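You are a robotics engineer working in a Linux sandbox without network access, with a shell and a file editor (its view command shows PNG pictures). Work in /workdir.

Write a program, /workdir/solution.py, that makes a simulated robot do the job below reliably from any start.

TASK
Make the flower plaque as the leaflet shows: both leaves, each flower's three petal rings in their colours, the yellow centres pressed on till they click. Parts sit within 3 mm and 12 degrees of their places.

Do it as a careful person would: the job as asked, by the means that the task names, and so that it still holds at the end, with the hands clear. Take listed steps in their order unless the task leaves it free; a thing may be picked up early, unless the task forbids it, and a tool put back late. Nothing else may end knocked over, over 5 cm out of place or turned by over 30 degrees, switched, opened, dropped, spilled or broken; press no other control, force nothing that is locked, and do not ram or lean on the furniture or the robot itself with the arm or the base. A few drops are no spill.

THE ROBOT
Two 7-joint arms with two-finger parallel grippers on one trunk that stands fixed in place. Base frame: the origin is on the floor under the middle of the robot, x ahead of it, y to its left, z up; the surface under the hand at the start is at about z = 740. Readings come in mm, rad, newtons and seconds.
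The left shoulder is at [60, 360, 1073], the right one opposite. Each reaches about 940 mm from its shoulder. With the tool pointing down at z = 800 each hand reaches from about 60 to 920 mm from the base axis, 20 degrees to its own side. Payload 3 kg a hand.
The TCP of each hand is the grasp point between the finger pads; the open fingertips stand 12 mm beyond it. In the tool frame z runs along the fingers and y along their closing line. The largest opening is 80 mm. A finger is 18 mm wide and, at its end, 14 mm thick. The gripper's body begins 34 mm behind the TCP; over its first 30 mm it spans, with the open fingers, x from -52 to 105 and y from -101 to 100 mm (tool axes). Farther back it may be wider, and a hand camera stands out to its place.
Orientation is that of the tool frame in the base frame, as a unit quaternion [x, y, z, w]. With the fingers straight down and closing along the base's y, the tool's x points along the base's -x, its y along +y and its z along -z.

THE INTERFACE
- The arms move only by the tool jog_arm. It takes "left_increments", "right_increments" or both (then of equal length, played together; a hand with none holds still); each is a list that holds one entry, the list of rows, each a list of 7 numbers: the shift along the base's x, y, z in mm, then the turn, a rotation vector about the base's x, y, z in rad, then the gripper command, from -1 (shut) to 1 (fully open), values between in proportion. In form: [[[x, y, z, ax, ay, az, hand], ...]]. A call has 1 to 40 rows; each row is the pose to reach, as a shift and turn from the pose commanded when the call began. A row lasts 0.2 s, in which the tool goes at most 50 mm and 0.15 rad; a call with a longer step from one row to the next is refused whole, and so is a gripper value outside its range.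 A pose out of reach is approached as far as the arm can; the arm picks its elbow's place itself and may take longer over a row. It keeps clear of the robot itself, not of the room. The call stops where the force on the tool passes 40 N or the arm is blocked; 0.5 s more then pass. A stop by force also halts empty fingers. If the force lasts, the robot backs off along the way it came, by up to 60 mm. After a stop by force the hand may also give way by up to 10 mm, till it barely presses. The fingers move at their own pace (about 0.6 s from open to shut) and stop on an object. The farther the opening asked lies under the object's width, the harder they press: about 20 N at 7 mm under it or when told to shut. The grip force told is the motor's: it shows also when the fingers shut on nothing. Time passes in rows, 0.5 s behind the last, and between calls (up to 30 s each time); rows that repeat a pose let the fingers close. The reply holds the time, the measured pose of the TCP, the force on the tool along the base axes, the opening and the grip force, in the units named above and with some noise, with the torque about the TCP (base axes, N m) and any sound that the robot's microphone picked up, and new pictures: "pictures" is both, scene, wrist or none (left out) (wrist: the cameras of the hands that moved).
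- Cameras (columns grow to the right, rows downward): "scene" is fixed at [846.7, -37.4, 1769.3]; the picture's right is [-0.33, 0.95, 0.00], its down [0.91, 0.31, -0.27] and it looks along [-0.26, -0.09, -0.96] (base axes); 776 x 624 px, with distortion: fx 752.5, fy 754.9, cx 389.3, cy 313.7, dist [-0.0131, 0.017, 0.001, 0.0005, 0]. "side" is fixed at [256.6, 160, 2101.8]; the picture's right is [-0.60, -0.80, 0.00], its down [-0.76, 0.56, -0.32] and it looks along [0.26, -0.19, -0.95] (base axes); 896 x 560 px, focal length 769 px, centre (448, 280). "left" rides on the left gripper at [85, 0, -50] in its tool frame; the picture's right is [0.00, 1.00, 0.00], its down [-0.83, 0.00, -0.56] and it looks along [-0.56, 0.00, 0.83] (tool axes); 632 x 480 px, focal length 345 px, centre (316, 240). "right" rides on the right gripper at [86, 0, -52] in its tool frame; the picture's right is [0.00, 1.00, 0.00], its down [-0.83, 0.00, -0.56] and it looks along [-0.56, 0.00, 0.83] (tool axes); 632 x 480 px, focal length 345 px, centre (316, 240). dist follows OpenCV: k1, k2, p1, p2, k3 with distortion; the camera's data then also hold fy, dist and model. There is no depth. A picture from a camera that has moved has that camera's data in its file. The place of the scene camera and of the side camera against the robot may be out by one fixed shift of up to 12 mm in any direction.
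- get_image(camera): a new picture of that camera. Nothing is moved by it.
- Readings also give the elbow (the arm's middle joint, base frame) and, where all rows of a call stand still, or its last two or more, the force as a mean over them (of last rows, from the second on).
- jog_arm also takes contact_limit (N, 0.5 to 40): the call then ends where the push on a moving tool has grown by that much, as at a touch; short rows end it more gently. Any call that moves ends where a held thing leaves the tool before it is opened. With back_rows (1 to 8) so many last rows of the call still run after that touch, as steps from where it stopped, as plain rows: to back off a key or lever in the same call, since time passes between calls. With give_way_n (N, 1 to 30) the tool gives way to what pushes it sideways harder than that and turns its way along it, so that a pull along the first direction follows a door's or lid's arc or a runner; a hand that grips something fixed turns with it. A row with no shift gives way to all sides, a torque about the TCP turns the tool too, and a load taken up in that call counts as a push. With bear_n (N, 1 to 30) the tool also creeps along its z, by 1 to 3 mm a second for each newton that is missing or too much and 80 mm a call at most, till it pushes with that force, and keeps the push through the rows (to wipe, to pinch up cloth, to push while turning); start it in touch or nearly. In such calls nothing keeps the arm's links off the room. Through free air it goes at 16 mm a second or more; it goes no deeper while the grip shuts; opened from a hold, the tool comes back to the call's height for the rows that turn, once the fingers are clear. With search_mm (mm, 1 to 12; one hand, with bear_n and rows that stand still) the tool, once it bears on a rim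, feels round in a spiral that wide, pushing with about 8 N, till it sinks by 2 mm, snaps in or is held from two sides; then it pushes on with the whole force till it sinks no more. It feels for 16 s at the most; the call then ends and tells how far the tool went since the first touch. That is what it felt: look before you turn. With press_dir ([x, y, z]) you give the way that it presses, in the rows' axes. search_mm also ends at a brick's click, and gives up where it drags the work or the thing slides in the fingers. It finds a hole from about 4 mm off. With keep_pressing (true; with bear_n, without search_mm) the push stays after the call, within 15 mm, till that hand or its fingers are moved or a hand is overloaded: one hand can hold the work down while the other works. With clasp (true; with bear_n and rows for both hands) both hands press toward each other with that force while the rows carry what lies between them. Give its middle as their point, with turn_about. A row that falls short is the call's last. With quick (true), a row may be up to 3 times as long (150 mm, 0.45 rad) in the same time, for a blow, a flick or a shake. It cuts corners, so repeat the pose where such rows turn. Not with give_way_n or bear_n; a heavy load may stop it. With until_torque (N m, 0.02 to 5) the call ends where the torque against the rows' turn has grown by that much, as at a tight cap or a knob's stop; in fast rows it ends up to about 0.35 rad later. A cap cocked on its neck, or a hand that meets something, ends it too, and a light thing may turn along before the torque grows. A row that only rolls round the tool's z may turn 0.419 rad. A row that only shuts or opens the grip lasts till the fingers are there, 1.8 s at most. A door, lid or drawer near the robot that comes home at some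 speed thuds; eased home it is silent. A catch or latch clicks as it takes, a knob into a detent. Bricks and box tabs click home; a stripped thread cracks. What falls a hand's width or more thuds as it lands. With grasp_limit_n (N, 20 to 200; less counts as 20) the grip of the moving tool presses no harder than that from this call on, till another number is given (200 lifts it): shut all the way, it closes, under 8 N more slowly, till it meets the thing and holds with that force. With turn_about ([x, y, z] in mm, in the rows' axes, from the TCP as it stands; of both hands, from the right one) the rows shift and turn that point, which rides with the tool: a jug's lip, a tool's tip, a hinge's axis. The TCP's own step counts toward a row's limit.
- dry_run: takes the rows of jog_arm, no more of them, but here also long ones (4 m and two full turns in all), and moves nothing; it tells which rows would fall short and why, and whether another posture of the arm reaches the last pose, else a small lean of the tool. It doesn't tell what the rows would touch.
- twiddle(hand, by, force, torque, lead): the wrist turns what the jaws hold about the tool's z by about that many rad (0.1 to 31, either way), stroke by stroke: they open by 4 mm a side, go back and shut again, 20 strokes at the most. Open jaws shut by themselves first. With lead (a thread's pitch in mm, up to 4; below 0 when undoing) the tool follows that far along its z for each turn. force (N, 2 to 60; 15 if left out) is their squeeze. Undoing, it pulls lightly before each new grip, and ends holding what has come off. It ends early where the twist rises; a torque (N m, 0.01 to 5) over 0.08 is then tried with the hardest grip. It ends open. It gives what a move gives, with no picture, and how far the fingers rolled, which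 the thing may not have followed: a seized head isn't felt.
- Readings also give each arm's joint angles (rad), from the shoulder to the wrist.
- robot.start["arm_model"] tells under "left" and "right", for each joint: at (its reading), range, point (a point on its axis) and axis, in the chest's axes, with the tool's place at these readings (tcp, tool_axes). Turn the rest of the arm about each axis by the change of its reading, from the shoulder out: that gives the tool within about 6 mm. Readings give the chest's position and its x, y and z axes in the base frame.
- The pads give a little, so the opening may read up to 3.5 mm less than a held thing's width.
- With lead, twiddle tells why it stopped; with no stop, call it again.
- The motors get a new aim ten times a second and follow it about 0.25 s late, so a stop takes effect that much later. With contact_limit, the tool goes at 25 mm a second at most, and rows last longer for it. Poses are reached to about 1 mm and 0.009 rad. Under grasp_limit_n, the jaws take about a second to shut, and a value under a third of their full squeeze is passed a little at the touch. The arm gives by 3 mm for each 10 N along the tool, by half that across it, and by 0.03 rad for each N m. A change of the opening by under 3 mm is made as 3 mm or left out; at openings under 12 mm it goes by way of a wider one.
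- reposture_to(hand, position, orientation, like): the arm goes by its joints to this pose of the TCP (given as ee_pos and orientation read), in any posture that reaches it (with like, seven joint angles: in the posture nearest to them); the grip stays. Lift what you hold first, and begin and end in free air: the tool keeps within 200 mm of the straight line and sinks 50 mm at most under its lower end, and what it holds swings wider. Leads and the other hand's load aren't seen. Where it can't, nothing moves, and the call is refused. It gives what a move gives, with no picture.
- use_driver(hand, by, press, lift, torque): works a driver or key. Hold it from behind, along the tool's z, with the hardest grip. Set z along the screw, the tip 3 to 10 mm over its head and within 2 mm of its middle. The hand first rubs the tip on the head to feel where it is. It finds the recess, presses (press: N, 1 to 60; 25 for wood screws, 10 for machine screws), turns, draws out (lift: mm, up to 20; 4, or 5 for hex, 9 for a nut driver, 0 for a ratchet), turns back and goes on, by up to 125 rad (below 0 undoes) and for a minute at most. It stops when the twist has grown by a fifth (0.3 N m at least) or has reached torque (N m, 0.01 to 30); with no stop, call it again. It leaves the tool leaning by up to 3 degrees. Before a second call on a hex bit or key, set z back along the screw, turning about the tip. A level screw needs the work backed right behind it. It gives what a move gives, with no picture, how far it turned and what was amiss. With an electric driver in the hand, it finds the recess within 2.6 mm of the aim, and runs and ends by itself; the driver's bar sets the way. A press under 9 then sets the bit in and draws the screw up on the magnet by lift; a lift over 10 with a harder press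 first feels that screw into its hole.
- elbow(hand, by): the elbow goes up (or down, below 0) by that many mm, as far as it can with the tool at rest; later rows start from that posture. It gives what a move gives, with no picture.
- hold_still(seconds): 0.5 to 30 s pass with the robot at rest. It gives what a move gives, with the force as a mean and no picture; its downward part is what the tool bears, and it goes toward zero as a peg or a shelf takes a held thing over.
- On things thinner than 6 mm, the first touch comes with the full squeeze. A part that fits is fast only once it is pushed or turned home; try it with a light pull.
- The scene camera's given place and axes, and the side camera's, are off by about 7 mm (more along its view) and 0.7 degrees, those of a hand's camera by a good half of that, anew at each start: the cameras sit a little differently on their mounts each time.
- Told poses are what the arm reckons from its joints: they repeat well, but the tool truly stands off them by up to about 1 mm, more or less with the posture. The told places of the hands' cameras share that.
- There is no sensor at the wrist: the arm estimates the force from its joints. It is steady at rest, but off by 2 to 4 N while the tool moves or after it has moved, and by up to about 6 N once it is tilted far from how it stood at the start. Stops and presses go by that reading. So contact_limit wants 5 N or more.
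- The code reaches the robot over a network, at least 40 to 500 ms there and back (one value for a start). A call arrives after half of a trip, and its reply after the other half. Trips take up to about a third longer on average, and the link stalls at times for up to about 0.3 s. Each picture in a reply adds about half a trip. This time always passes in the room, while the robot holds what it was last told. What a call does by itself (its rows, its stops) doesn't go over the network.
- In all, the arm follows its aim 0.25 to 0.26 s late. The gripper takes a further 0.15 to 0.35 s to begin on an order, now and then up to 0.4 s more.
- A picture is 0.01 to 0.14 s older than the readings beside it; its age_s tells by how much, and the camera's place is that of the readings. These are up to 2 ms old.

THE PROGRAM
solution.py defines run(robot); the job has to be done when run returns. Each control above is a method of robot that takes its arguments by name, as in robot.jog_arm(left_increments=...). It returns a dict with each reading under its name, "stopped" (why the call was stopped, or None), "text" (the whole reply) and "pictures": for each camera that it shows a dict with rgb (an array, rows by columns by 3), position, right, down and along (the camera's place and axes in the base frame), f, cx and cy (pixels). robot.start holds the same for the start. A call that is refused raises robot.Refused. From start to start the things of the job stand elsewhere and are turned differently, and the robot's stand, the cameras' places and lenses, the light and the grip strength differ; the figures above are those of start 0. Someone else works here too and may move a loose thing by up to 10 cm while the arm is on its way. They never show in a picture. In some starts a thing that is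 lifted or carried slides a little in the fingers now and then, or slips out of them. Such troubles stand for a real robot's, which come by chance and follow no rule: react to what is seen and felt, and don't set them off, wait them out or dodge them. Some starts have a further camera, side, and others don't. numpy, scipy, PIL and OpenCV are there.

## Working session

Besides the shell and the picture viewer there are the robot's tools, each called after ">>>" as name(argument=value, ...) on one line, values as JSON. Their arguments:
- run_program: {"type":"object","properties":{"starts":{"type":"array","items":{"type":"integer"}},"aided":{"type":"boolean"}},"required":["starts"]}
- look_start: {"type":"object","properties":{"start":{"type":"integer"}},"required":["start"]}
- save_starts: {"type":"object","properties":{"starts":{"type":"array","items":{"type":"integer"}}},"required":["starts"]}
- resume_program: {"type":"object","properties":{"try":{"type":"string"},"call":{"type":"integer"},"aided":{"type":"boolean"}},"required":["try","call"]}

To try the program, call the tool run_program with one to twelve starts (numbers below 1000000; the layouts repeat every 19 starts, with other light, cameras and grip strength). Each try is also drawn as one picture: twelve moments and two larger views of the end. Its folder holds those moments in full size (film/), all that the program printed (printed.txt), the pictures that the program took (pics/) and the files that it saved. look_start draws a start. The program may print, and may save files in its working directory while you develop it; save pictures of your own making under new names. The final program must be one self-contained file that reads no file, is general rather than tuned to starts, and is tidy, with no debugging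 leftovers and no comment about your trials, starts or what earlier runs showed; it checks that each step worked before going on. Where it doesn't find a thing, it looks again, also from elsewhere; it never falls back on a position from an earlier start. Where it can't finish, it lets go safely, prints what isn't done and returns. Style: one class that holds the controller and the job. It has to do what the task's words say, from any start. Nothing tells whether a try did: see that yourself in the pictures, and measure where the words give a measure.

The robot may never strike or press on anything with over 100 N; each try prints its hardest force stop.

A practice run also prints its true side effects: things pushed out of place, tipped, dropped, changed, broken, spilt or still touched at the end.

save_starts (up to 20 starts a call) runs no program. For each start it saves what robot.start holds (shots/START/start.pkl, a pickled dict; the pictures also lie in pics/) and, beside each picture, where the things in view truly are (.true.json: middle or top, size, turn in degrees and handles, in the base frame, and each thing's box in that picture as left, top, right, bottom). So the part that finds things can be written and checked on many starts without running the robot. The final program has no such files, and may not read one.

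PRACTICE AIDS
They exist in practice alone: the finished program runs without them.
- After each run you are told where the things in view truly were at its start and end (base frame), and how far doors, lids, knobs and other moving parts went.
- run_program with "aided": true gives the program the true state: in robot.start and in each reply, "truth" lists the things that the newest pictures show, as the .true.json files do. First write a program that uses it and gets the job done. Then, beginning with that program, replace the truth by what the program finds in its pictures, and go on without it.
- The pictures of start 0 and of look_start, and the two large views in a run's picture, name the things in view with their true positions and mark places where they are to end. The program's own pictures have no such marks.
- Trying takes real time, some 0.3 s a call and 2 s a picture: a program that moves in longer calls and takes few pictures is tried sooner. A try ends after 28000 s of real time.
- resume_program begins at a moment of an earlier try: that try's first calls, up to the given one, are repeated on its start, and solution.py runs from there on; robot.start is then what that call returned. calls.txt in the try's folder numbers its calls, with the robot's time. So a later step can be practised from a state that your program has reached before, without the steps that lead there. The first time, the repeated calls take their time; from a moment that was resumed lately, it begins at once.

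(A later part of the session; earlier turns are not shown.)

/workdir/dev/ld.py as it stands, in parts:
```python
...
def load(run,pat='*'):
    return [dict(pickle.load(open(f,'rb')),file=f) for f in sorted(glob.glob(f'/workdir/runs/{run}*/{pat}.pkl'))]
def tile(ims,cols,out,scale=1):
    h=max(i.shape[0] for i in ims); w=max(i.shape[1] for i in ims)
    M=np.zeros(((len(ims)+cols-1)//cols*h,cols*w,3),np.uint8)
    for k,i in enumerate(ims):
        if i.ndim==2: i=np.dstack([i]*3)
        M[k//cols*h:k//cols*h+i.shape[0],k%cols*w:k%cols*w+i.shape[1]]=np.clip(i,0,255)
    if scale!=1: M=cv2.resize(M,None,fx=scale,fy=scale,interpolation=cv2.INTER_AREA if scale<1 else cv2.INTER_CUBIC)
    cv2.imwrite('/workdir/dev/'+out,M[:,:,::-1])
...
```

```bash
mkdir -p /workdir/dev/src; cd /workdir/dev/src
cat > p1.py <<'E'
"""Makes the flower plaque: two leaves, then the petal rings by size, then the three yellow centres.

Lengths are in mm and angles in degrees, unless a name says otherwise. A pose is a 4 x 4 matrix.
"""
from functools import lru_cache
from itertools import product
from types import SimpleNamespace as Record

import cv2
import numpy as np
from scipy.interpolate import CubicSpline
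from scipy.optimize import least_squares
from scipy.spatial import cKDTree
from scipy.spatial.transform import Rotation

# ---------------------------------------------------------------------------------------------- the kit
# Plaque frame: origin in the middle of its top, x from the eyelet to the square end, z up.
STITCH_LINE = np.array([[118, -49], [118, 49], [-95.85, 49], [-118, 26.9], [-118, -26.9], [-95.85, -49]])
PLAQUE_HALF = np.array([125, 56])
BOARD_MIDDLE, BOARD_HALF = np.array([0, 12]), np.array([320, 140])
BOARD_TOP, TABLE_TOP, RAIL_TOP = -12, -20, -4
EASEL_FOOT = 170
POSTS = [(-66, -14), (6, 18), (80, -14)]
POST_HEIGHT, PIN_HEIGHT = 22, 4.5

# The leaflet: where each leaf lies and points, each flower's colours from large to small, and its turn.
LEAF_PLACES = [(-54, 30.5, 165), (16, -32, 188)]
FLOWER_COLOURS = [('pink', 'cream', 'purple'), ('cream', 'purple', 'pink'), ('purple', 'pink', 'cream')]
FLOWER_TURNS = [0, 11, 22]
RINGS = ('large', 'medium', 'small')

# A part's frame: origin in the middle of its underside, x along a petal or toward the leaf's tip.
HUB_RADIUS, HUB_HEIGHT, HOLE_RADIUS, PETAL_THICKNESS = 8.0, 5.0, 2.4, 1.2
PETAL_RIMS = {
    'large': [[7.89, 3.93, 3.97], [10.65, 5.57, 4.91], [14.63, 8.06, 6.55], [19.54, 10.09, 8.64],
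              [24.74, 8.67, 10.65], [27.9, 2.88, 11.22], [28.19, 0, 10.99]],
    'medium': [[5.97, 1.18, 3.29], [8.86, 3.82, 4.74], [12.34, 6.47, 6.51], [15.96, 7.93, 8.42],
               [19.23, 6.99, 9.92], [21.4, 3.61, 10.52], [22.09, 0, 10.23]],
    'small': [[7.43, 0.95, 3.5], [8.8, 3.48, 4.78], [10.9, 5.28, 6.1], [12.93, 6.06, 7.32],
              [14.94, 5.26, 8.19], [16.29, 2.57, 8.37], [16.69, 0, 8.0]]}
LEAF_HALF_WIDTHS = [0, 3.2, 6.55, 7.95, 9.15, 10.4, 11.7, 12.4, 12.65, 13.35, 13.9, 13.8, 13.7, 13.9, 14.05, 13.55, 13.0,
                    12.8, 12.6, 11.9, 11.1, 10.6, 10.1, 9.2, 7.8, 7.5, 6.7, 5.3, 4.55, 3.6, 2.65, 0.9, 0]
RADIUS = {'large': 28, 'medium': 22, 'small': 16.6, 'centre': 7, 'leaf': 32}
HEIGHT = {'large': 11, 'medium': 10.3, 'small': 8.3, 'centre': 15, 'leaf': 2}

# -------------------------------------------------------------------------------------------- the robot
HANDS = ('left', 'right')
SIDE = {'left': 1, 'right': -1}
FINGERS_DOWN = np.diag([-1.0, 1.0, -1.0])
UP = np.array([0, 0, 1.0])
FINGER_ROW = 0.30


# --------------------------------------------------------------------------------------------- geometry
def frame(place=(0, 0, 0), axes=np.eye(3)):
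    pose = np.eye(4)
    pose[:3, :3], pose[:3, 3] = axes, place
    return pose


def turn(axis, angle):
    c, s = np.cos(np.radians(angle)), np.sin(np.radians(angle))
    return np.roll([[1, 0, 0], [0, c, -s], [0, s, c]], 'xyz'.index(axis), (0, 1))


def tool_axes(yaw, pitch=0):
    """Fingers down; at yaw 0 the camera is on the robot's side, and a positive pitch raises it."""
    return turn('z', yaw) @ turn('y', pitch) @ FINGERS_DOWN


def spin(rotvec):
    return cv2.Rodrigues(np.array(rotvec, float))[0]


def rotvec(axes):
    return Rotation.from_matrix(axes).as_rotvec()


def carry(pose, points):
    return np.asarray(points, float) @ pose[:3, :3].T + pose[:3, 3]


def inverse(pose):
    return frame(-pose[:3, 3] @ pose[:3, :3], pose[:3, :3].T)


def shifted(pose, by):
    return frame(pose[:3, 3] + by, pose[:3, :3])


def nudged(pose, step):
    """The pose shifted by step[:3] and turned about its origin by step[3:] (rad), in its parent's axes."""
    return frame(pose[:3, 3] + step[:3], spin(step[3:]) @ pose[:3, :3])


def difference(pose, other):
    """The step that nudges other to pose."""
    return np.r_[pose[:3, 3] - other[:3, 3], rotvec(pose[:3, :3] @ other[:3, :3].T)]


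def norm(vectors):
    return np.linalg.norm(vectors, axis=-1)


def unit(vectors):
    return vectors / (norm(vectors)[..., None] + 1e-12)


def wrap(angle, period=360):
    return (angle + period / 2) % period - period / 2


def heading(axes):
    """The turn about z that is left when the tilt of these axes is taken out."""
    return np.degrees(np.arctan2(axes[1, 0] - axes[0, 1], axes[0, 0] + axes[1, 1]))


def tilt(pose):
    return np.degrees(np.arccos(np.clip(pose[2, 2], -1, 1)))


def stiffness(*spreads):
    """Inverse covariance of a pose, from its spreads along (mm) and about (degrees) the three axes."""
    return np.diag(1 / np.r_[spreads[:3], np.radians(spreads[3:])] ** 2)


def project(view, points):
    local = (np.asarray(points, float) - view.camera[:3, 3]) @ view.camera[:3, :3]
    return view.middle + view.focal * local[..., :2] / np.maximum(local[..., 2:], 1)


def rays(view, pixels):
    local = (np.asarray(pixels, float) - view.middle) / view.focal
    return np.concatenate([local, np.ones_like(local[..., :1])], -1) @ view.camera[:3, :3].T


def on_level(view, pixels, z):
    """Where the rays through these pixels meet the level plane at height z."""
    ray = rays(view, pixels)
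    return view.camera[:3, 3] + ray * (z - view.camera[2, 3]) / np.minimum(ray[..., 2:], -0.05)


def sample(image, pixels, outside=cv2.BORDER_REPLICATE):
    pixels = np.asarray(pixels, np.float32)
    values = cv2.remap(image, pixels.reshape(-1, pixels.shape[-2], 2), None, cv2.INTER_LINEAR, borderMode=outside)
    return values.reshape(pixels.shape[:-1] + image.shape[2:])


def grid(xs, ys, z=0):
    x, y = np.meshgrid(xs, ys)
    return np.stack([x, y, np.full(x.shape, z)], -1).astype(float)


E
cat > p2.py <<'E'
# ------------------------------------------------------------------------------------ seeing the plaque
def stitch_line(lengths):
    """Points of the stitched border at these lengths along it, and its normals there."""
    corners = np.vstack([STITCH_LINE, STITCH_LINE[:1]])
    sides = np.diff(corners, axis=0)
    ends = np.r_[0, np.cumsum(norm(sides))]
    k = np.searchsorted(ends, lengths, 'right') - 1
    along = unit(sides)[k]
    points = corners[k] + along * (lengths - ends[k])[:, None]
    return np.c_[points, np.zeros(len(k))], np.c_[along[:, 1], -along[:, 0]]


BORDER, BORDER_NORMALS = stitch_line(np.arange(0, 642, 0.5))
STITCHES = np.delete(stitch_line(0.72 + 6.0005 * np.arange(107))[0], [0, 16, 53, 57, 61, 62, 66, 67, 71], 0)


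def stitch_pixels(view):
    """The middles of the small pale marks on warm ground in a picture."""
    red, blue = view.image[..., 0], view.image[..., 2]
    ground = cv2.morphologyEx(blue, cv2.MORPH_OPEN, cv2.getStructuringElement(cv2.MORPH_ELLIPSE, (9, 9)))
    rise = blue - ground
    warm = cv2.blur(red, (9, 9)) > 1.25 * cv2.blur(blue, (9, 9))
    count, labels, boxes, _ = cv2.connectedComponentsWithStats(((rise > 0.2 * ground) & (rise > 9) & warm).astype(np.uint8))
    marks = []
    for k in range(1, count):
        x, y, width, height, area = boxes[k]
        if 3 <= area <= 300:
            patch = (rise[y:y + height, x:x + width] * (labels[y:y + height, x:x + width] == k))
            moments = cv2.moments(np.maximum(patch - 0.5 * patch.max(), 0))
            marks.append([x + moments['m10'] / moments['m00'], y + moments['m01'] / moments['m00']])
    return np.reshape(marks, (-1, 2))


def spot_plaque(view, z):
    """A rough pose of the plaque: the orange slab of its size with the grey board round it."""
    step = 3
    ground = grid(np.arange(300, 1000, step), np.arange(-650, 500, step), z)
    warmth = np.log((view.image[..., 0] + 5) / (view.image[..., 2] + 5))
    inside = sample(np.ones_like(warmth), project(view, ground), cv2.BORDER_CONSTANT) > 0.99
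    warmth = sample(warmth, project(view, ground))
    warmth = np.where(inside, np.clip(warmth, *np.percentile(warmth[inside], [8, 99])), np.median(warmth[inside]))
    offsets = grid(*[np.arange(-56, 57) * step] * 2)
    best = Record(score=-np.inf)
    for yaw in range(-130, -49, 4):
        beyond = (np.abs(offsets @ turn('z', yaw))[..., :2] - PLAQUE_HALF).max(-1)
        slab, rim = beyond < -4, (beyond > 6) & (beyond < 26)
        scores = cv2.filter2D(warmth.astype(np.float32), -1, slab / slab.sum() - rim / rim.sum())
        if scores.max() > best.score:
            place = ground.reshape(-1, 3)[scores.argmax()]
            best = Record(score=scores.max(), pose=frame(place, turn('z', yaw)))
    return best.pose if best.score > 0.25 else None


def fit_border(view, marks, plaque):
    """The plaque's pose, from one that is up to 2 cm out, so that its border runs through the marks."""
    tree = cKDTree(BORDER[:, :2])
    flat = carry(inverse(plaque), on_level(view, marks, plaque[2, 3]))[:, :2]
    flat = flat[tree.query(flat)[0] < 30]
    trials = list(product(range(-21, 22, 3), range(-21, 22, 3), (-3, 0, 3)))
    moved = np.array([(flat - (x, y)) @ turn('z', yaw)[:2, :2] for x, y, yaw in trials])
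    x, y, yaw = trials[np.minimum(tree.query(moved, distance_upper_bound=4)[0], 4).sum(1).argmin()]
    plaque = plaque @ frame((x, y, 0), turn('z', yaw))

    def local(pose, pixels):
        ray, eye = rays(view, pixels) @ pose[:3, :3], carry(inverse(pose), view.camera[:3, 3])
        return (eye - ray * eye[2] / ray[:, 2:])[:, :2]

    for reach in (5, 3, 2, 1.2):
        gaps, nearest = tree.query(local(plaque, marks))
        near = gaps < reach
        if near.sum() < 25:
            return None
        points, normals = BORDER[nearest[near], :2], BORDER_NORMALS[nearest[near]]

        def errors(step):
            across = ((local(nudged(plaque, step), marks[near]) - points) * normals).sum(1)
            return np.r_[across, step * [0.02, 0.02, 0.05, 30, 30, 2]]

        plaque = nudged(plaque, least_squares(errors, np.zeros(6), loss='soft_l1', f_scale=0.2 * reach).x)
    return plaque


def fit_plaque(view, plaque, rough=False):
    """The plaque's pose from its stitches in one picture, or None. Unless rough, it starts within 2 mm."""
    marks = stitch_pixels(view)
    if len(marks) < 14:
        return None
    start = plaque = fit_border(view, marks, plaque) if rough else plaque
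    if plaque is None:
        return None
    weights = np.zeros(6) if rough else np.array([0.05, 0.05, 0.1, 40, 40, 10])
    for reach in (2.6, 1.2, 0.6):
        points = carry(plaque, STITCHES)
        gaps, nearest = cKDTree(marks).query(project(view, points))
        near = gaps * norm(points - view.camera[:3, 3]) / view.focal < reach
        if near.sum() < (40 if rough else 12):
            return None

        def errors(step):
            missed = project(view, carry(nudged(start, step), STITCHES[near])) - marks[nearest[near]]
            return np.r_[missed.ravel(), step * weights]

        plaque = nudged(start, least_squares(errors, np.zeros(6), loss='soft_l1', f_scale=0.2).x)
    return plaque


def fit_mount(views, sightings, mount, plaque, plaque_known):
    """The camera's pose on its hand, and the plaque's, that make all sightings of the plaque agree."""
    in_camera = [inverse(view.camera) @ seen for view, seen in zip(views, sightings)]
    plaque_weights = [2, 2, 2, 500, 500, 500] if plaque_known else [0, 0, 0.1, 200, 200, 0]

    def errors(steps):
        camera, place = nudged(mount, steps[:6]), nudged(plaque, steps[6:])
        gaps = [difference(view.tool @ camera @ seen, place) * [4, 4, 4, 600, 600, 1000]
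                for view, seen in zip(views, in_camera)]
        return np.r_[np.ravel(gaps), steps[:6] * [0.2, 0.2, 0.2, 100, 100, 100], steps[6:] * plaque_weights]

    steps = least_squares(errors, np.zeros(12), loss='soft_l1', f_scale=2).x
    return nudged(mount, steps[:6]), nudged(plaque, steps[6:])


E
cat > p4.py <<'E'
# ------------------------------------------------------------------------------------- reach and room
def azimuth(hand, place):
    """The direction from the hand's shoulder to a place."""
    return np.degrees(np.arctan2(place[1] - 360 * SIDE[hand], place[0] - 60))


def wrist_turn(hand, tool):
    """How far the wrist is turned from the middle of its range."""
    return wrap(heading(tool[:3, :3] @ FINGERS_DOWN) - azimuth(hand, tool[:3, 3]) + 45 * SIDE[hand])


def spare_reach(hand, tool):
    """How much farther the arm could stretch at this pose; below zero where it is out of range."""
    arm = tool[:3, 3] - 207 * tool[:3, 2] - (60, 360 * SIDE[hand], 1073)
    along = arm @ tool[:3, 2]
    stretch = np.hypot(along, norm(arm - along * tool[:3, 2]) - 88)
    return min(719 - stretch, stretch - 200, 152 - abs(wrist_turn(hand, tool)))


def glide(hand, start, end, pace):
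    """Poses for the rows from start to end; the wrist turns the way that stays within its range."""
    yaws = [wrist_turn(hand, pose) + azimuth(hand, pose[:3, 3]) - 45 * SIDE[hand] for pose in (start, end)]
    first, last = (turn('z', -yaw) @ pose[:3, :3] for yaw, pose in zip(yaws, (start, end)))
    shift, twist, lean = end[:3, 3] - start[:3, 3], yaws[1] - yaws[0], rotvec(last @ first.T)
    rows = int(max(norm(shift) / pace, np.hypot(np.radians(twist), norm(lean)) / 0.13)) + 1
    return [frame(start[:3, 3] + k * shift, turn('z', yaws[0] + k * twist) @ spin(k * lean) @ first)
            for k in np.arange(1, rows + 1) / rows]


E
cat > p5.py <<'E'
# ---------------------------------------------------------------------------------------------- the job
class PlaqueMaker:
    """Drives both arms and holds what is known of the work. A setback raises RuntimeError."""

    def __init__(self, robot):
        self.robot = robot
        self.reply = robot.start
        self.aim = {hand: self.tool(hand) for hand in HANDS}
        self.jaws = {hand: 80.0 for hand in HANDS}
        self.mount = {hand: self.told_mount(hand) for hand in HANDS}
        self.white = {hand: np.ones(3) for hand in HANDS}
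        self.parked = set()
        self.plaque = None

    # ---- moving
    def tool(self, hand):
        return frame(self.reply[f'{hand}_ee_pos'], Rotation.from_quat(self.reply[f'{hand}_orientation']).as_matrix())

    def told_mount(self, hand):
        picture = self.robot.start['pictures'][hand]
        axes = np.c_[picture['right'], picture['down'], picture['along']]
        return inverse(self.tool(hand)) @ frame(picture['position'], Rotation.from_matrix(axes).as_matrix())

    def rows(self, hand, poses):
        grip = float(np.clip(self.jaws[hand] / 40 - 1, -1, 1))
        return {f'{hand}_increments': [[[*map(float, difference(pose, self.aim[hand])), grip] for pose in poses]]}

    def move(self, hand, *stops, pace=45, rest=1, picture=False, **limits):
        """Goes through the stops in straight lines. Returns why the robot stopped early, or None."""
        stops = [self.aim[hand], *stops]
        poses = [pose for start, end in zip(stops, stops[1:]) for pose in glide(hand, start, end, pace)]
        poses += [stops[-1]] * rest
        while poses:
            turns = [norm(difference(pose, self.aim[hand])[3:]) for pose in poses[:40]]
            count = next((k for k, angle in enumerate(turns) if angle > 2.9), len(turns))
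            now, poses = poses[:count], poses[count:]
            pictures = 'wrist' if picture and not poses else 'none'
            self.reply = self.robot.jog_arm(**self.rows(hand, now), pictures=pictures, **limits)
            miss = difference(self.tool(hand), now[-1])
            lost = self.reply['stopped'] or norm(miss[:3]) > 3 or norm(miss[3:]) > 0.03
            self.aim[hand] = nudged(now[-1], miss * (1 if lost else 0.25))
            if self.reply['stopped']:
                return self.reply['stopped']
        return None

    def park(self, hand):
        if hand not in self.parked:
            here = self.aim[hand]
            raised = shifted(here, UP * max(0, 900 - here[2, 3]))
            self.move(hand, raised, frame((420, 500 * SIDE[hand], 1040), tool_axes(0)))
            self.parked.add(hand)

    def take_turn(self, hand):
        """Gets the other arm out of this one's way."""
        self.park('left' if hand == 'right' else 'right')
        self.parked.discard(hand)

    # ---- looking
    def view(self, hand):
        """What the hand's camera shows now, with the grey of the board made neutral."""
        picture = (self.reply.get('pictures') or {}).get(hand) or self.robot.get_image(camera=hand)['pictures'][hand]
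        image, middle = picture['rgb'].astype(np.float32), np.array([picture['cx'], picture['cy']])
        if picture.get('dist') is not None:
            lens = np.array([[picture['f'], 0, middle[0]], [0, picture.get('fy', picture['f']), middle[1]], [0, 0, 1]])
            ideal = np.array([[picture['f'], 0, middle[0]], [0, picture['f'], middle[1]], [0, 0, 1]])
            image = cv2.undistort(image, lens, np.array(picture['dist']), None, ideal)
        image = cv2.GaussianBlur(image, (0, 0), 0.7) / self.white[hand].astype(np.float32)
        return Record(image=image, focal=picture['f'], middle=middle, hand=hand, jaws=self.reply[f'{hand}_opening'],
                      tool=self.tool(hand), camera=self.tool(hand) @ self.mount[hand])

    def look_from(self, hand, pose):
        self.take_turn(hand)
        self.move(hand, pose, rest=2, picture=True)
        return self.view(hand)

    def viewpoint(self, hand, target, distance, axes, off=28):
        """The tool pose whose camera sees the target from this distance, off degrees from the tool's axis."""
        eye = target - distance * axes @ turn('y', -off) @ UP
        return frame(eye - axes @ self.mount[hand][:3, 3], axes)

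    def find_plaque(self):
        for x, y in (470, -170), (470, 60), (470, -400), (330, -170):
            view = self.look_from('right', frame((x, y, 1060), tool_axes(0)))
            rough = spot_plaque(view, 760)
            if rough is not None:
                closer = self.look_from('right', self.viewpoint('right', rough[:3, 3], 260, tool_axes(0)))
                self.plaque = fit_plaque(closer, rough, rough=True)
                if self.plaque is not None:
                    return
        raise RuntimeError('the plaque is not in sight')

    def calibrate(self, hand, angles, distance, plaque_known):
        """Finds how the camera sits on the hand, and its tint, from views of the plaque at these angles."""
        views, sightings, tints = [], [], []
        for yaw, pitch in angles:
            axes = tool_axes(azimuth(hand, self.plaque[:3, 3]) + yaw, pitch)
            view = self.look_from(hand, self.viewpoint(hand, self.plaque[:3, 3], distance, axes, 22))
            seen = fit_plaque(view, self.plaque, rough=True)
            if seen is not None:
                views.append(view)
                sightings.append(seen)
                beside = carry(seen, grid(np.arange(-100, 101, 4), [-80, -90, -100], BOARD_TOP))
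                tints.append(np.median(sample(view.image, project(view, beside)), (0, 1)))
        if len(views) < 3:
            raise RuntimeError(f'the {hand} camera does not make out the plaque')
        self.mount[hand], plaque = fit_mount(views, sightings, self.mount[hand], self.plaque, plaque_known)
        self.white[hand] *= np.median(tints / np.mean(tints, 1, keepdims=True), 0)
        if not plaque_known:
            self.plaque = plaque

    def get_ready(self):
        self.find_plaque()
        self.calibrate('right', [(-20, 0), (-20, -25), (-80, -12), (70, -12), (160, 18), (160, -5)], 230, False)
        self.calibrate('left', [(0, -12), (0, -28), (50, -20), (-50, -20)], 280, True)

    def survey_poses(self, hand):
        """Places from which the hand's camera looks down on its half of the board, near edge and far edge."""
        poses = []
        for v, yaw, pitch, us in (-135, 0, 10, (-300, -110, 90, 300)), (150, -165 * SIDE[hand], 5, (300, 100, -110, -300)):
            for u in us:
                axes = tool_axes(yaw, pitch)
                pose = frame(carry(self.plaque, (u, v, 235)) - axes @ self.mount[hand][:3, 3], axes)
                other = 'left' if hand == 'right' else 'right'
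                if (pose[1, 3] > -60) == (hand == 'left'):
                    while spare_reach(hand, pose) < 10 and pose[0, 3] > 400:
                        pose = shifted(pose, (-10, 0, 0))
                    poses.append(pose)
        return poses


E
cat > ../wrap.py <<'E'


# ======================= development wrapper =======================
import pickle, time, traceback
np.set_printoptions(precision=2, suppress=True, linewidth=200)


class Spy:
    def __init__(s, robot):
        s.r = robot; s.start = robot.start; s.Refused = robot.Refused; s.log = []; s.truth = {}
        s.note(robot.start); s.last = robot.start

    def note(s, r):
        s.now = r.get('truth')

    def __getattr__(s, name):
        def call(**kw):
            r = getattr(s.r, name)(**kw)
            if 't' in r: s.last = r
            s.note(r)
            s.log.append((name, {k: v for k, v in kw.items() if 'incr' not in k}, {k: v for k, v in r.items() if k not in ('pictures',)}))
            return r
        return call


class Dev(PlaqueMaker):
    n = 0; tag = ''

    def view(s, hand):
        v = PlaqueMaker.view(s, hand)
        pic = (s.reply.get('pictures') or {}).get(hand)
        import inspect
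        who = [f.function for f in inspect.stack()[1:4] if f.function != 'look_from'][0]
        d = dict(vars(v)); d['image'] = None
        d.update(rgb=pic['rgb'] if pic else np.clip(v.image * s.white[hand], 0, 255).astype(np.uint8), white=s.white[hand].copy(), plaque=s.plaque, truth=s.robot.now, who=who, tag=s.tag, t=s.reply['t'], call=len(s.robot.log))
        pickle.dump(d, open(f'v{s.n:03d}_{who}.pkl', 'wb')); v.n = s.n; s.n += 1
        return v
E
cat > ../c1.py <<'E'


def run(robot):
    j = Dev(Spy(robot))
    T = {}
    def collect():
        for t in j.robot.now or []: T[(t['name'], tuple(t['centre']))] = t
    collect()
    try:
        print(robot.dry_run(right_increments=[[[50, 0, 0, 0, 0, 0, 1], [500, 0, 0, 0, 0, 0, 1]]]))
        print(robot.dry_run(right_increments=[[[50, 0, 0, 0, 0, 0, 1]]]))
        j.get_ready()
        print('plaque', j.plaque[:3, 3], np.degrees(rotvec(j.plaque[:3, :3])), j.reply['t'])
        for h in HANDS: print(h, j.mount[h][:3, 3], np.degrees(rotvec(j.mount[h][:3, :3])), j.white[h])
        for h in ('left', 'right'):
            for p in j.survey_poses(h):
                j.tag = 'survey'; j.look_from(h, p); collect()
                print(h, p[:3, 3], j.tool(h)[:3, 3] - p[:3, 3], spare_reach(h, p))
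        j.jaws = {h: 66 for h in HANDS}
        todo = [t for t in T.values() if ('ring' in t['name'] or 'centre' in t['name'] or 'leaf' in t['name'])]
        todo = [t for k, t in enumerate(todo) if t['tilt'] > 3 or k % 4 == 0]
        for t in sorted(todo, key=lambda t: t['centre'][1]):
            c = np.array(t['centre']); h = 'right' if c[1] < -20 else 'left'; j.tag = t['name']
            for yaw, pitch, d in ([(0, 0, 150), (-90 * SIDE[h], 0, 150), (-170 * SIDE[h], 10, 150)] if t['tilt'] > 3 else [(0, 0, 150)]):
                p = j.viewpoint(h, c, d, tool_axes(azimuth(h, c) + yaw, pitch))
                if spare_reach(h, p) > 5: j.look_from(h, p)
        for h in HANDS: j.park(h)
    except Exception:
        traceback.print_exc()
    pickle.dump(list(T.values()), open('truth.pkl', 'wb'))
E
cd ..; cat src/p1.py src/p2.py src/p4.py src/p5.py > lib.py; cat lib.py wrap.py c1.py > ../solution.py
cat > t1.py <<'E'
from ld import *
from lib import *
import time
D=load('004','*plaque')
vs=[];ss=[]
for d in D:
    p=d['pictures']['right']; tool=frame(d['readings']['right_ee_pos'],Rot.from_quat(d['readings']['right_orientation']).as_matrix())
    mount=frame([86,0,-51],spin(np.radians([-26.8,-26.82,87.15])))
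    v=Record(image=cv2.GaussianBlur(p['rgb'].astype('f'),(0,0),.7),focal=p['f'],middle=np.array([p['cx'],p['cy']]),tool=tool,camera=tool@mount)
    t=time.time(); r=spot_plaque(v,760); t1=time.time()
    s=fit_plaque(v,r,True) if r is not None else None
    print(None if r is None else (r[:3,3],heading(r)),None if s is None else (s[:3,3],np.degrees(rotvec(s[:3,:3]))),t1-t,time.time()-t1)
    if s is not None: vs.append(v); ss.append(s)
m,pl=fit_mount(vs,ss,mount,ss[0],False); print(m[:3,3],np.degrees(rotvec(m[:3,:3])),pl[:3,3],np.degrees(rotvec(pl[:3,:3])))
for v,s in zip(vs,ss): print(difference(v.tool@m@inverse(v.camera)@s,pl)*[1,1,1,57,57,57])
print(turn('z',30),turn('y',30))
E
python t1.py
```

```text
Traceback (most recent call last):
  File "/workdir/dev/t1.py", line 11, in <module>
    s=fit_plaque(v,r,True) if r is not None else None
      ~~~~~~~~~~^^^^^^^^^^
  File "/workdir/dev/lib.py", line 238, in fit_plaque
    marks = stitch_pixels(view)
  File "/workdir/dev/lib.py", line 183, in stitch_pixels
    marks.append([x + moments['m10'] / moments['m00'], y + moments['m01'] / moments['m00']])
                      ~~~~~~~~~~~~~~~^~~~~~~~~~~~~~~~
ZeroDivisionError: float division by zero
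```

```bash
cd /workdir/dev; python - <<'E'
s=open('src/p2.py').read()
s=s.replace("""            patch = (rise[y:y + height, x:x + width] * (labels[y:y + height, x:x + width] == k))
            moments = cv2.moments(np.maximum(patch - 0.5 * patch.max(), 0))
            marks.append([x + moments['m10'] / moments['m00'], y + moments['m01'] / moments['m00']])
""","""            patch = rise[y:y + height, x:x + width] * (labels[y:y + height, x:x + width] == k)
            row, column = center_of_mass(np.maximum(patch - 0.5 * patch.max(), 0))
            marks.append([x + column, y + row])
""")
open('src/p2.py','w').write(s)
s=open('src/p1.py').read()
s=s.replace("from scipy.optimize","from scipy.ndimage import center_of_mass\nfrom scipy.optimize")
open('src/p1.py','w').write(s)
E
cat src/p1.py src/p2.py src/p4.py src/p5.py > lib.py; cat lib.py wrap.py c1.py > ../solution.py; python t1.py
```

```text
(array([ 663., -134.,  760.]), np.float64(-90.0)) None 0.12098026275634766 0.06275033950805664
(array([ 660., -131.,  760.]), np.float64(-90.0)) None 0.1159050464630127 0.05791068077087402
(array([ 663., -131.,  760.]), np.float64(-90.0)) (array([ 665.826, -131.017,  755.473]), array([ -0.047,  -0.282, -90.063])) 0.11170482635498047 0.06475996971130371
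(array([ 663., -131.,  760.]), np.float64(-90.0)) (array([ 666.164, -129.181,  755.526]), array([  0.124,  -0.379, -90.121])) 0.1146249771118164 0.05835390090942383
(array([ 663., -128.,  760.]), np.float64(-90.0)) (array([ 664.572, -127.483,  755.632]), array([  0.341,  -0.207, -90.203])) 0.11384296417236328 0.05501270294189453
(array([ 663., -125.,  760.]), np.float64(-90.0)) (array([ 664.29 , -129.374,  754.842]), array([  0.285,  -0.06 , -90.114])) 0.11087274551391602 0.05834388732910156
(array([ 663., -128.,  760.]), np.float64(-90.0)) (array([ 662.567, -127.521,  755.024]), array([  0.291,   0.384, -90.156])) 0.11353063583374023 0.0591127872467041
(array([ 663., -128.,  760.]), np.float64(-90.0)) (array([ 661.091, -128.526,  754.999]), array([  0.143,   0.473, -90.126])) 0.11741113662719727 0.058975934982299805
(array([ 663., -125.,  760.]), np.float64(-90.0)) None 0.11433076858520508 0.046013832092285156
(array([ 663., -131.,  760.]), np.float64(-90.0)) (array([ 663.832, -130.552,  754.749]), array([  0.085,  -0.265, -89.981])) 0.11158275604248047 0.06142759323120117
(array([ 663., -134.,  760.]), np.float64(-90.0)) (array([ 663.298, -132.032,  755.162]), array([ -0.24 ,  -0.11 , -90.097])) 0.11481785774230957 0.054483652114868164
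(array([ 660., -134.,  760.]), np.float64(-90.0)) (array([ 661.952, -131.816,  754.981]), array([ -0.146,   0.011, -90.044])) 0.11754870414733887 0.053807973861694336
(array([ 660., -131.,  760.]), np.float64(-90.0)) (array([ 666.712, -131.347,  756.002]), array([ -0.154,  -0.279, -90.2  ])) 0.11845088005065918 0.06261992454528809
[ 88.279   0.588 -55.707] [-26.911 -26.533  87.357] [ 663.079 -129.886  760.017] [  0.034   0.035 -90.25 ]
[ 0.103  0.111  0.002  0.039 -0.02   0.086]
[ 0.164 -0.145  0.021 -0.086 -0.025  0.025]
[ 0.111 -0.304  0.125 -0.087 -0.056 -0.054]
[-0.195 -0.037  0.054 -0.027  0.003 -0.079]
[-0.174  0.084 -0.068  0.104  0.155 -0.059]
[-0.117 -0.036 -0.103  0.077  0.081 -0.027]
[ 0.098  0.051  0.082 -0.035  0.003  0.053]
[-0.089  0.159  0.067  0.015 -0.019  0.001]
[-0.077  0.157 -0.123  0.043 -0.145  0.054]
[ 0.173 -0.071 -0.055 -0.013  0.048  0.002]
[[ 0.866 -0.5    0.   ]
 [ 0.5    0.866  0.   ]
 [ 0.     0.     1.   ]] [[ 0.866  0.     0.5  ]
 [ 0.     1.     0.   ]
 [-0.5    0.     0.866]]
```

```bash
cd /workdir/dev; cat > t2.py <<'E'
from ld import *
from lib import *
D=load('004','*plaque')
ims=[]
for d in [D[0],D[1],D[8],D[2]]:
    p=d['pictures']['right']; tool=frame(d['readings']['right_ee_pos'],Rot.from_quat(d['readings']['right_orientation']).as_matrix())
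    mount=frame([86,0,-51],spin(np.radians([-26.8,-26.82,87.15])))
    v=Record(image=cv2.GaussianBlur(p['rgb'].astype('f'),(0,0),.7),focal=p['f'],middle=np.array([p['cx'],p['cy']]),tool=tool,camera=tool@mount)
    r=spot_plaque(v,760); m=stitch_pixels(v); b=fit_border(v,m,r)
    print(len(m),norm(v.camera[:3,3]-r[:3,3]),None if b is None else b[:3,3])
    im=p['rgb'].copy()
    for u in m: cv2.circle(im,tuple(np.round(u).astype(int)),1,(0,0,255),-1)
    if b is not None:
        for u in project(v,carry(b,STITCHES)): cv2.circle(im,tuple(np.round(u).astype(int)),0,(255,0,0),-1)
    ims.append(im)
tile(ims,2,'m1.png')
E
python t2.py
```

```text
167 260.0880893335582 [ 663.243 -132.03   754.858]
201 218.78287440010092 [ 663.585 -134.756  761.453]
120 220.98960138557035 [ 664.72  -128.438  755.315]
236 169.81608179936526 [ 665.804 -130.861  755.48 ]
```

View /workdir/dev/m1.png

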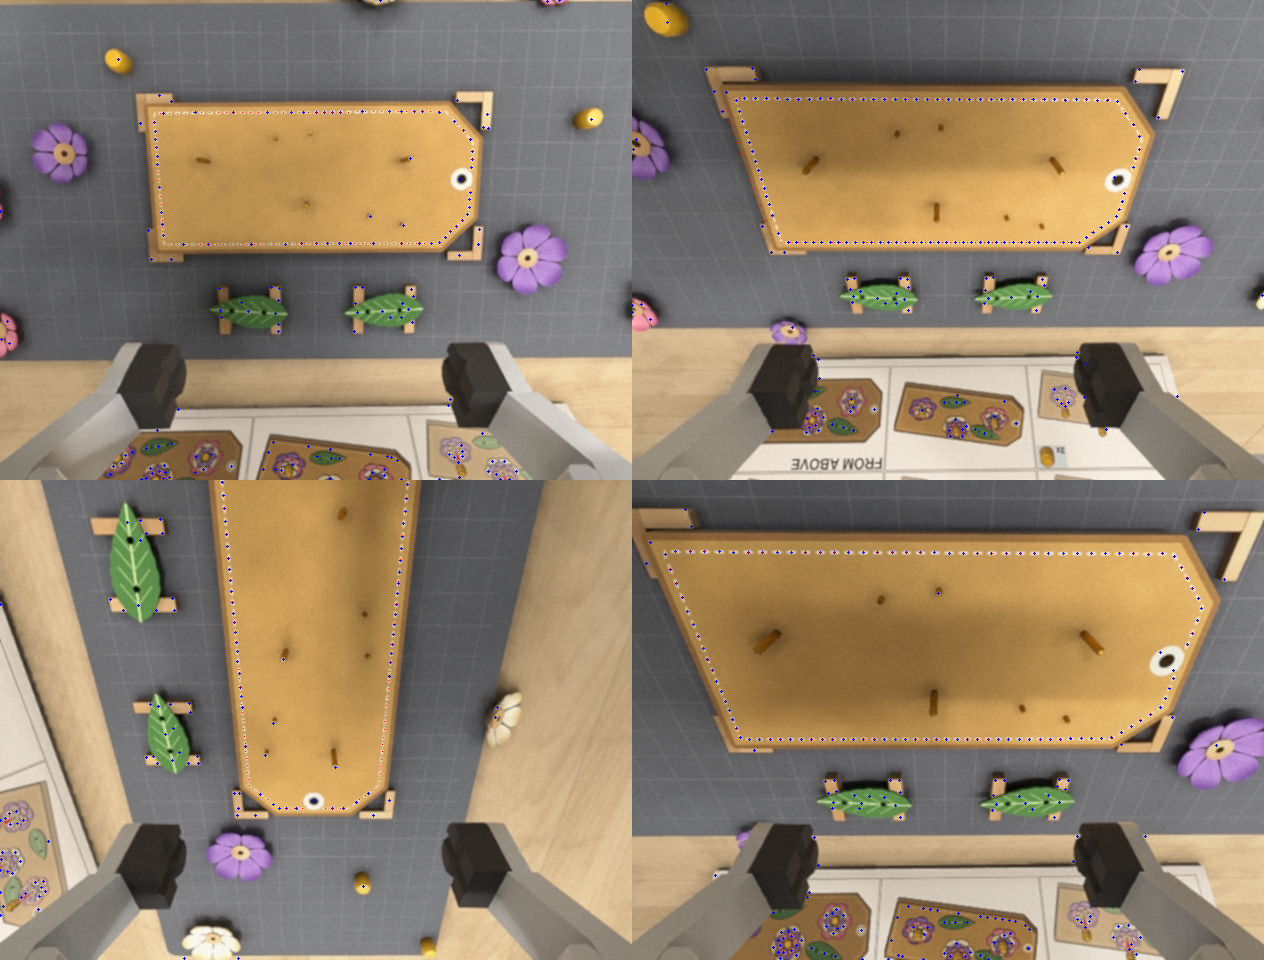

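```bash
cd /workdir/dev; python - <<'E'
s=open('src/p2.py').read()
a=s.index('def stitch_line'); b=s.index('def stitch_pixels')
s=s[:a]+'''def stitches():
    """The stitches round the plaque's border, without those that a corner or the eyelet cuts."""
    corners = np.vstack([STITCH_LINE, STITCH_LINE[:1]])
    ends = np.r_[0, np.cumsum(norm(np.diff(corners, axis=0)))]
    lengths = np.delete(0.72 + 6.0005 * np.arange(107), [0, 16, 53, 57, 61, 62, 66, 67, 71])
    return np.c_[np.interp(lengths, ends, corners[:, 0]), np.interp(lengths, ends, corners[:, 1]), 0 * lengths]


STITCHES = stitches()


'''+s[b:]
a=s.index('def fit_border'); b=s.index('def fit_plaque')
s=s[:a]+'''def align_stitches(view, marks, plaque):
    """Of the poses within 2 cm of a rough one, that which lays the most stitches on marks."""
    best = Record(votes=-1)
    for rise in np.arange(-13.5, 13.6, 1.5):
        level = shifted(plaque, UP * rise)
        flat = carry(inverse(level), on_level(view, marks, level[2, 3]))[:, :2]
        flat = flat[(np.abs(flat) < PLAQUE_HALF + 25).all(1)]
        for yaw in np.arange(-3.5, 3.6, 0.5):
            offsets = (flat[:, None] - (STITCHES @ turn('z', yaw).T)[:, :2]).reshape(-1, 2)
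            cells = np.round(offsets[np.abs(offsets).max(1) < 24] + 24).astype(int)
            votes = np.bincount(cells[:, 1] * 49 + cells[:, 0], minlength=49 * 49).reshape(49, 49)
            votes = cv2.GaussianBlur(votes.astype(np.float32), (3, 3), 0.8)
            if votes.max() > best.votes:
                y, x = divmod(votes.argmax(), 49)
                best = Record(votes=votes.max(), pose=level @ frame((x - 24, y - 24, 0), turn('z', yaw)))
    return best.pose


'''+s[b:]
s=s.replace("""    start = plaque = fit_border(view, marks, plaque) if rough else plaque
    if plaque is None:
        return None
""","""    start = plaque = align_stitches(view, marks, plaque) if rough else plaque
""")
open('src/p2.py','w').write(s)
E
cat src/p1.py src/p2.py src/p4.py src/p5.py > lib.py; cat lib.py wrap.py c1.py > ../solution.py; python t1.py | cut -c1-200
```

```text
(array([ 663., -134.,  760.]), np.float64(-90.0)) None 0.12930655479431152 0.15553998947143555
(array([ 660., -131.,  760.]), np.float64(-90.0)) (array([ 665.577, -131.298,  755.467]), array([ -0.166,  -0.168, -90.051])) 0.13430237770080566 0.24253249168395996
(array([ 663., -131.,  760.]), np.float64(-90.0)) (array([ 665.826, -131.017,  755.473]), array([ -0.047,  -0.282, -90.063])) 0.15256261825561523 0.26409006118774414
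(array([ 663., -131.,  760.]), np.float64(-90.0)) (array([ 666.164, -129.181,  755.526]), array([  0.124,  -0.379, -90.121])) 0.14171624183654785 0.20848321914672852
(array([ 663., -128.,  760.]), np.float64(-90.0)) (array([ 664.572, -127.483,  755.632]), array([  0.341,  -0.207, -90.203])) 0.13564610481262207 0.16179347038269043
(array([ 663., -125.,  760.]), np.float64(-90.0)) (array([ 664.29 , -129.374,  754.842]), array([  0.285,  -0.06 , -90.114])) 0.13220977783203125 0.18925809860229492
(array([ 663., -128.,  760.]), np.float64(-90.0)) (array([ 662.567, -127.521,  755.024]), array([  0.291,   0.384, -90.156])) 0.14278578758239746 0.19187355041503906
(array([ 663., -128.,  760.]), np.float64(-90.0)) (array([ 661.091, -128.526,  754.999]), array([  0.143,   0.473, -90.126])) 0.12579989433288574 0.25048017501831055
(array([ 663., -125.,  760.]), np.float64(-90.0)) None 0.1319892406463623 0.14836764335632324
(array([ 663., -131.,  760.]), np.float64(-90.0)) (array([ 663.832, -130.552,  754.749]), array([  0.085,  -0.265, -89.981])) 0.1399681568145752 0.2282717227935791
(array([ 663., -134.,  760.]), np.float64(-90.0)) (array([ 663.298, -132.032,  755.162]), array([ -0.24 ,  -0.11 , -90.097])) 0.14553189277648926 0.14743804931640625
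(array([ 660., -134.,  760.]), np.float64(-90.0)) (array([ 661.952, -131.816,  754.981]), array([ -0.146,   0.011, -90.044])) 0.1386411190032959 0.170302152633667
(array([ 660., -131.,  760.]), np.float64(-90.0)) (array([ 666.712, -131.347,  756.002]), array([ -0.154,  -0.279, -90.2  ])) 0.1339435577392578 0.22043180465698242
[ 88.279   0.591 -55.62 ] [-26.917 -26.541  87.348] [ 663.064 -129.88   759.937] [  0.03    0.045 -90.235]
[-0.201  0.023 -0.042  0.029  0.109  0.088]
[ 0.144  0.107  0.006  0.032 -0.038  0.076]
[ 0.201 -0.129  0.027 -0.086 -0.043  0.016]
[ 0.125 -0.278  0.132 -0.082 -0.069 -0.063]
[-0.18  -0.045  0.054 -0.022 -0.006 -0.087]
[-0.173  0.09  -0.066  0.108  0.151 -0.067]
[-0.12  -0.043 -0.101  0.076  0.081 -0.036]
[ 0.103  0.05   0.085 -0.035 -0.015  0.044]
[-0.061  0.141  0.069  0.003 -0.033 -0.008]
[-0.059  0.134 -0.121  0.03  -0.153  0.046]
[ 0.232 -0.076 -0.042 -0.021  0.03  -0.008]
[[ 0.866 -0.5    0.   ]
 [ 0.5    0.866  0.   ]
 [ 0.     0.     1.   ]] [[ 0.866  0.     0.5  ]
 [ 0.     1.     0.   ]
 [-0.5    0.     0.866]]
```

```bash
cd /workdir/dev; cat > t2.py <<'E'
from ld import *
from lib import *
D=load('004','*plaque')
ims=[]
for d in [D[0],D[8]]:
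    p=d['pictures']['right']; tool=frame(d['readings']['right_ee_pos'],Rot.from_quat(d['readings']['right_orientation']).as_matrix())
    mount=frame([86,0,-51],spin(np.radians([-26.8,-26.82,87.15])))
    v=Record(image=cv2.GaussianBlur(p['rgb'].astype('f'),(0,0),.7),focal=p['f'],middle=np.array([p['cx'],p['cy']]),tool=tool,camera=tool@mount)
    r=spot_plaque(v,760); m=stitch_pixels(v); b=align_stitches(v,m,r)
    print(len(m),norm(v.camera[:3,3]-r[:3,3]),None if b is None else b[:3,3])
    pts=carry(b,STITCHES); g,n=cKDTree(m).query(project(v,pts)); print(g.round(1))
    im=cv2.resize(p['rgb'],None,fx=3,fy=3,interpolation=cv2.INTER_CUBIC)
    for u in m: cv2.circle(im,tuple(np.round(u*3+1).astype(int)),1,(0,0,255),-1)
    for u in project(v,pts): cv2.circle(im,tuple(np.round(u*3+1).astype(int)),1,(255,0,0),-1)
    ims.append(im[270:800,400:1500] if d is D[0] else im[500:1030,400:1500])
tile(ims,1,'m1.png')
E
python t2.py
```

```text
167 260.0880893335582 [ 663.  -132.   755.5]
[ 0.1  0.5  0.2  0.2  0.5  0.1  8.   6.8  1.2  9.2  8.2  0.4  4.3  3.4  0.3 11.2  5.6  2.   9.7  7.7  0.3  7.7 15.4 20.  12.3  4.6  3.1 10.8 15.5  7.8  0.3  7.7  0.5  7.3  0.   3.7  4.   0.1  3.8
  4.  11.2  3.4  4.3 12.   7.7  0.2  7.8  3.2  4.5  0.6  0.6  0.6  0.6  0.7  0.9  0.8  1.2  0.8  1.4  1.1  0.7  4.3  4.   1.4  8.7  0.9  0.8  4.8  3.5  0.6  7.9 11.1  2.9  5.4  8.2  0.6  0.6  0.7
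  0.6  4.1  4.1  0.5  8.2  8.   0.4  8.4 16.5  8.7  0.6  7.7 15.9 14.5  6.3  1.9 10.  12.6  5.   3.2]
120 220.98960138557035 [ 665.  -128.   755.5]
[ 56.7  59.8  65.   71.9  80.   88.9  98.6 107.1  97.   87.3  78.2  70.1  63.2  58.   54.9  42.8  28.2  13.9   1.    1.2   1.    0.9   0.9   0.9   0.8   0.7   0.7   0.7   0.6   0.5   0.6   0.6   0.7
   0.8   0.4   2.9   6.1   0.5   0.5   2.1   6.1  14.1  17.9  10.2   2.7   4.7  11.9  19.   22.5  16.8  13.2   1.8   7.    0.4   0.5   2.1   5.6   7.4   0.5   3.2   3.6   3.7   3.7  17.   22.9  29.3
  36.   43.   50.2  56.4  54.3  46.5  38.5  30.3  22.   13.5   4.8   4.1   0.4   0.3   0.2   0.3   0.4   0.3   0.4   0.5   0.6   0.7   0.5   0.5   0.6   0.6   0.8   0.9   0.7  14.1  28.3  42.9]
```

View /workdir/dev/m1.png

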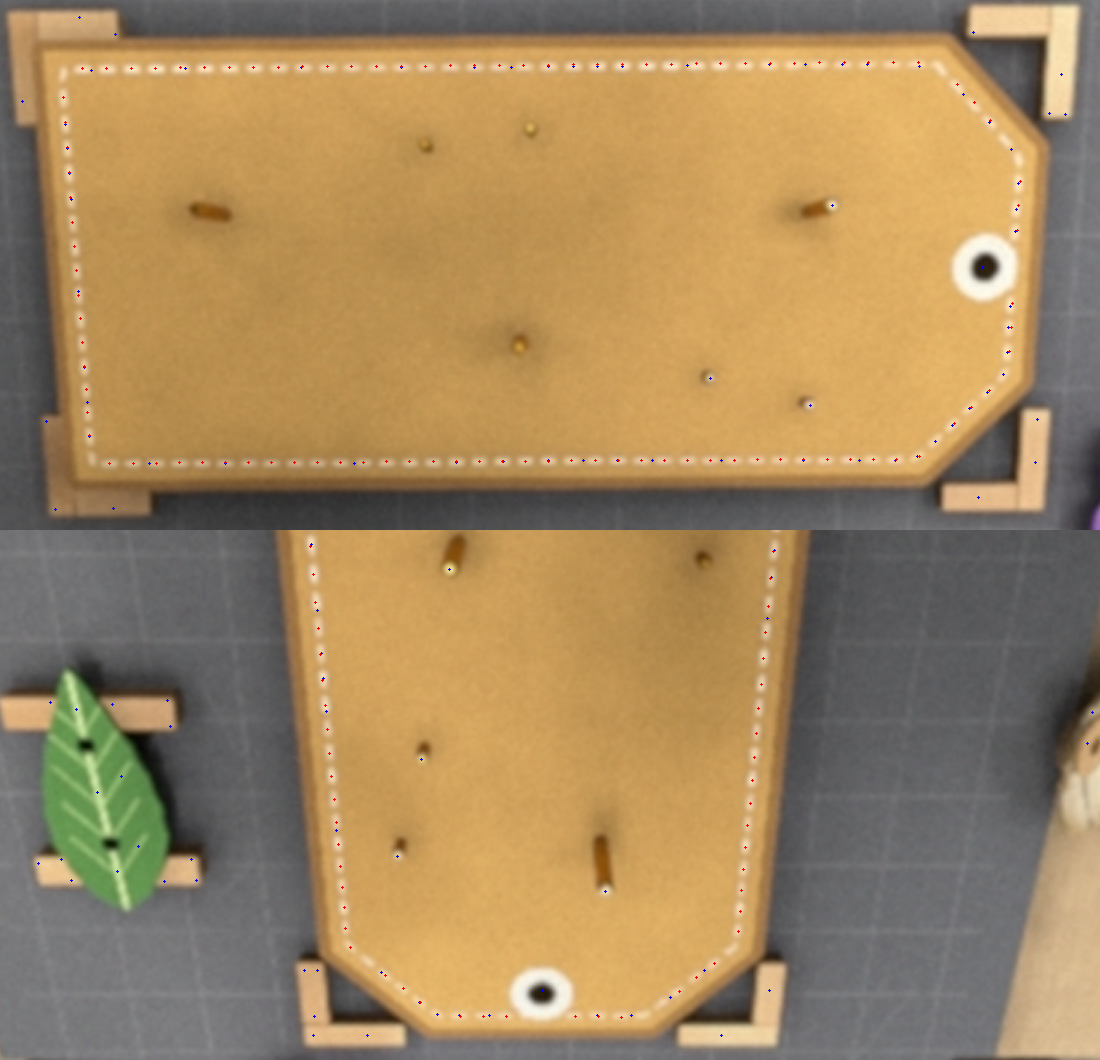

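```bash
cd /workdir/dev; python - <<'E'
s=open('src/p2.py').read()
a=s.index('def stitch_pixels'); b=s.index('def spot_plaque')
s=s[:a]+'''def stitch_pixels(view):
    """The middles of the small pale marks on warm ground in a picture."""
    red, blue = view.image[..., 0], view.image[..., 2]
    disc = cv2.getStructuringElement(cv2.MORPH_ELLIPSE, (9, 9))
    ground = cv2.morphologyEx(blue, cv2.MORPH_OPEN, disc)
    rise = blue - ground
    peak = cv2.dilate(rise, disc)
    warm = cv2.blur(red, (9, 9)) > 1.15 * cv2.blur(blue, (9, 9))
    crest = np.maximum(rise - 0.68 * peak, 0) * ((peak > 0.17 * ground) & (peak > 9) & warm)
    count, labels = cv2.connectedComponents((crest > 0).astype(np.uint8))
    return np.reshape(center_of_mass(crest, labels, np.arange(1, count)), (-1, 2))[:, ::-1]


'''+s[b:]
open('src/p2.py','w').write(s)
E
cat src/p1.py src/p2.py src/p4.py src/p5.py > lib.py; cat lib.py wrap.py c1.py > ../solution.py; python t1.py | cut -c1-200 | head -28
```

```text
(array([ 663., -134.,  760.]), np.float64(-90.0)) (array([ 663.25 , -131.99 ,  754.882]), array([ -0.218,  -0.231, -90.04 ])) 0.15622401237487793 0.27506041526794434
(array([ 660., -131.,  760.]), np.float64(-90.0)) (array([ 665.586, -131.296,  755.513]), array([ -0.134,  -0.2  , -90.056])) 0.14025664329528809 0.2963297367095947
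(array([ 663., -131.,  760.]), np.float64(-90.0)) (array([ 665.823, -131.015,  755.447]), array([ -0.077,  -0.251, -90.066])) 0.14350366592407227 0.29172801971435547
(array([ 663., -131.,  760.]), np.float64(-90.0)) (array([ 666.144, -129.189,  755.534]), array([  0.105,  -0.366, -90.106])) 0.14996027946472168 0.2447798252105713
(array([ 663., -128.,  760.]), np.float64(-90.0)) (array([ 664.587, -127.502,  755.619]), array([  0.267,  -0.142, -90.199])) 0.1321718692779541 0.21677780151367188
(array([ 663., -125.,  760.]), np.float64(-90.0)) (array([ 664.287, -129.377,  754.799]), array([  0.29 ,  -0.048, -90.118])) 0.13826632499694824 0.23341774940490723
(array([ 663., -128.,  760.]), np.float64(-90.0)) (array([ 662.557, -127.519,  755.013]), array([  0.335,   0.309, -90.151])) 0.1431572437286377 0.26729416847229004
(array([ 663., -128.,  760.]), np.float64(-90.0)) (array([ 661.1  , -128.53 ,  755.011]), array([  0.143,   0.486, -90.129])) 0.15691065788269043 0.23893260955810547
(array([ 663., -125.,  760.]), np.float64(-90.0)) (array([ 664.771, -127.996,  755.071]), array([  0.354,  -0.27 , -90.189])) 0.14910197257995605 0.2223341464996338
(array([ 663., -131.,  760.]), np.float64(-90.0)) (array([ 663.829, -130.551,  754.749]), array([  0.075,  -0.246, -89.98 ])) 0.13781404495239258 0.27816128730773926
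(array([ 663., -134.,  760.]), np.float64(-90.0)) (array([ 663.296, -132.02 ,  755.171]), array([ -0.254,  -0.126, -90.097])) 0.128739595413208 0.2514071464538574
(array([ 660., -134.,  760.]), np.float64(-90.0)) (array([ 661.946, -131.786,  755.001]), array([ -0.198,   0.089, -90.057])) 0.13944149017333984 0.24496912956237793
(array([ 660., -131.,  760.]), np.float64(-90.0)) (array([ 666.706, -131.334,  756.034]), array([ -0.166,  -0.269, -90.198])) 0.14557290077209473 0.27897119522094727
[ 88.366   0.465 -55.87 ] [-26.953 -26.524  87.225] [ 663.042 -129.878  760.22 ] [  0.017   0.044 -90.124]
[-0.321 -0.352  0.068 -0.052  0.069 -0.012]
[-0.176  0.085  0.007  0.035  0.039  0.095]
[ 0.14   0.127 -0.025  0.038 -0.03   0.086]
[ 0.158 -0.111  0.035 -0.068 -0.046  0.043]
[ 0.113 -0.313  0.118 -0.057  0.009 -0.046]
[-0.207  0.057 -0.011  0.019  0.04  -0.09 ]
[-0.224  0.082 -0.08   0.098  0.099 -0.052]
[-0.128 -0.095 -0.093  0.073  0.105 -0.028]
[ 0.194  0.008 -0.049 -0.083 -0.127 -0.087]
[ 0.189  0.146  0.077  0.042 -0.007  0.042]
[ 0.018  0.161  0.076 -0.009 -0.071  0.003]
[ 0.008  0.131 -0.104  0.036 -0.1    0.044]
[ 0.187 -0.018 -0.016 -0.038  0.014  0.004]
[[ 0.866 -0.5    0.   ]
```

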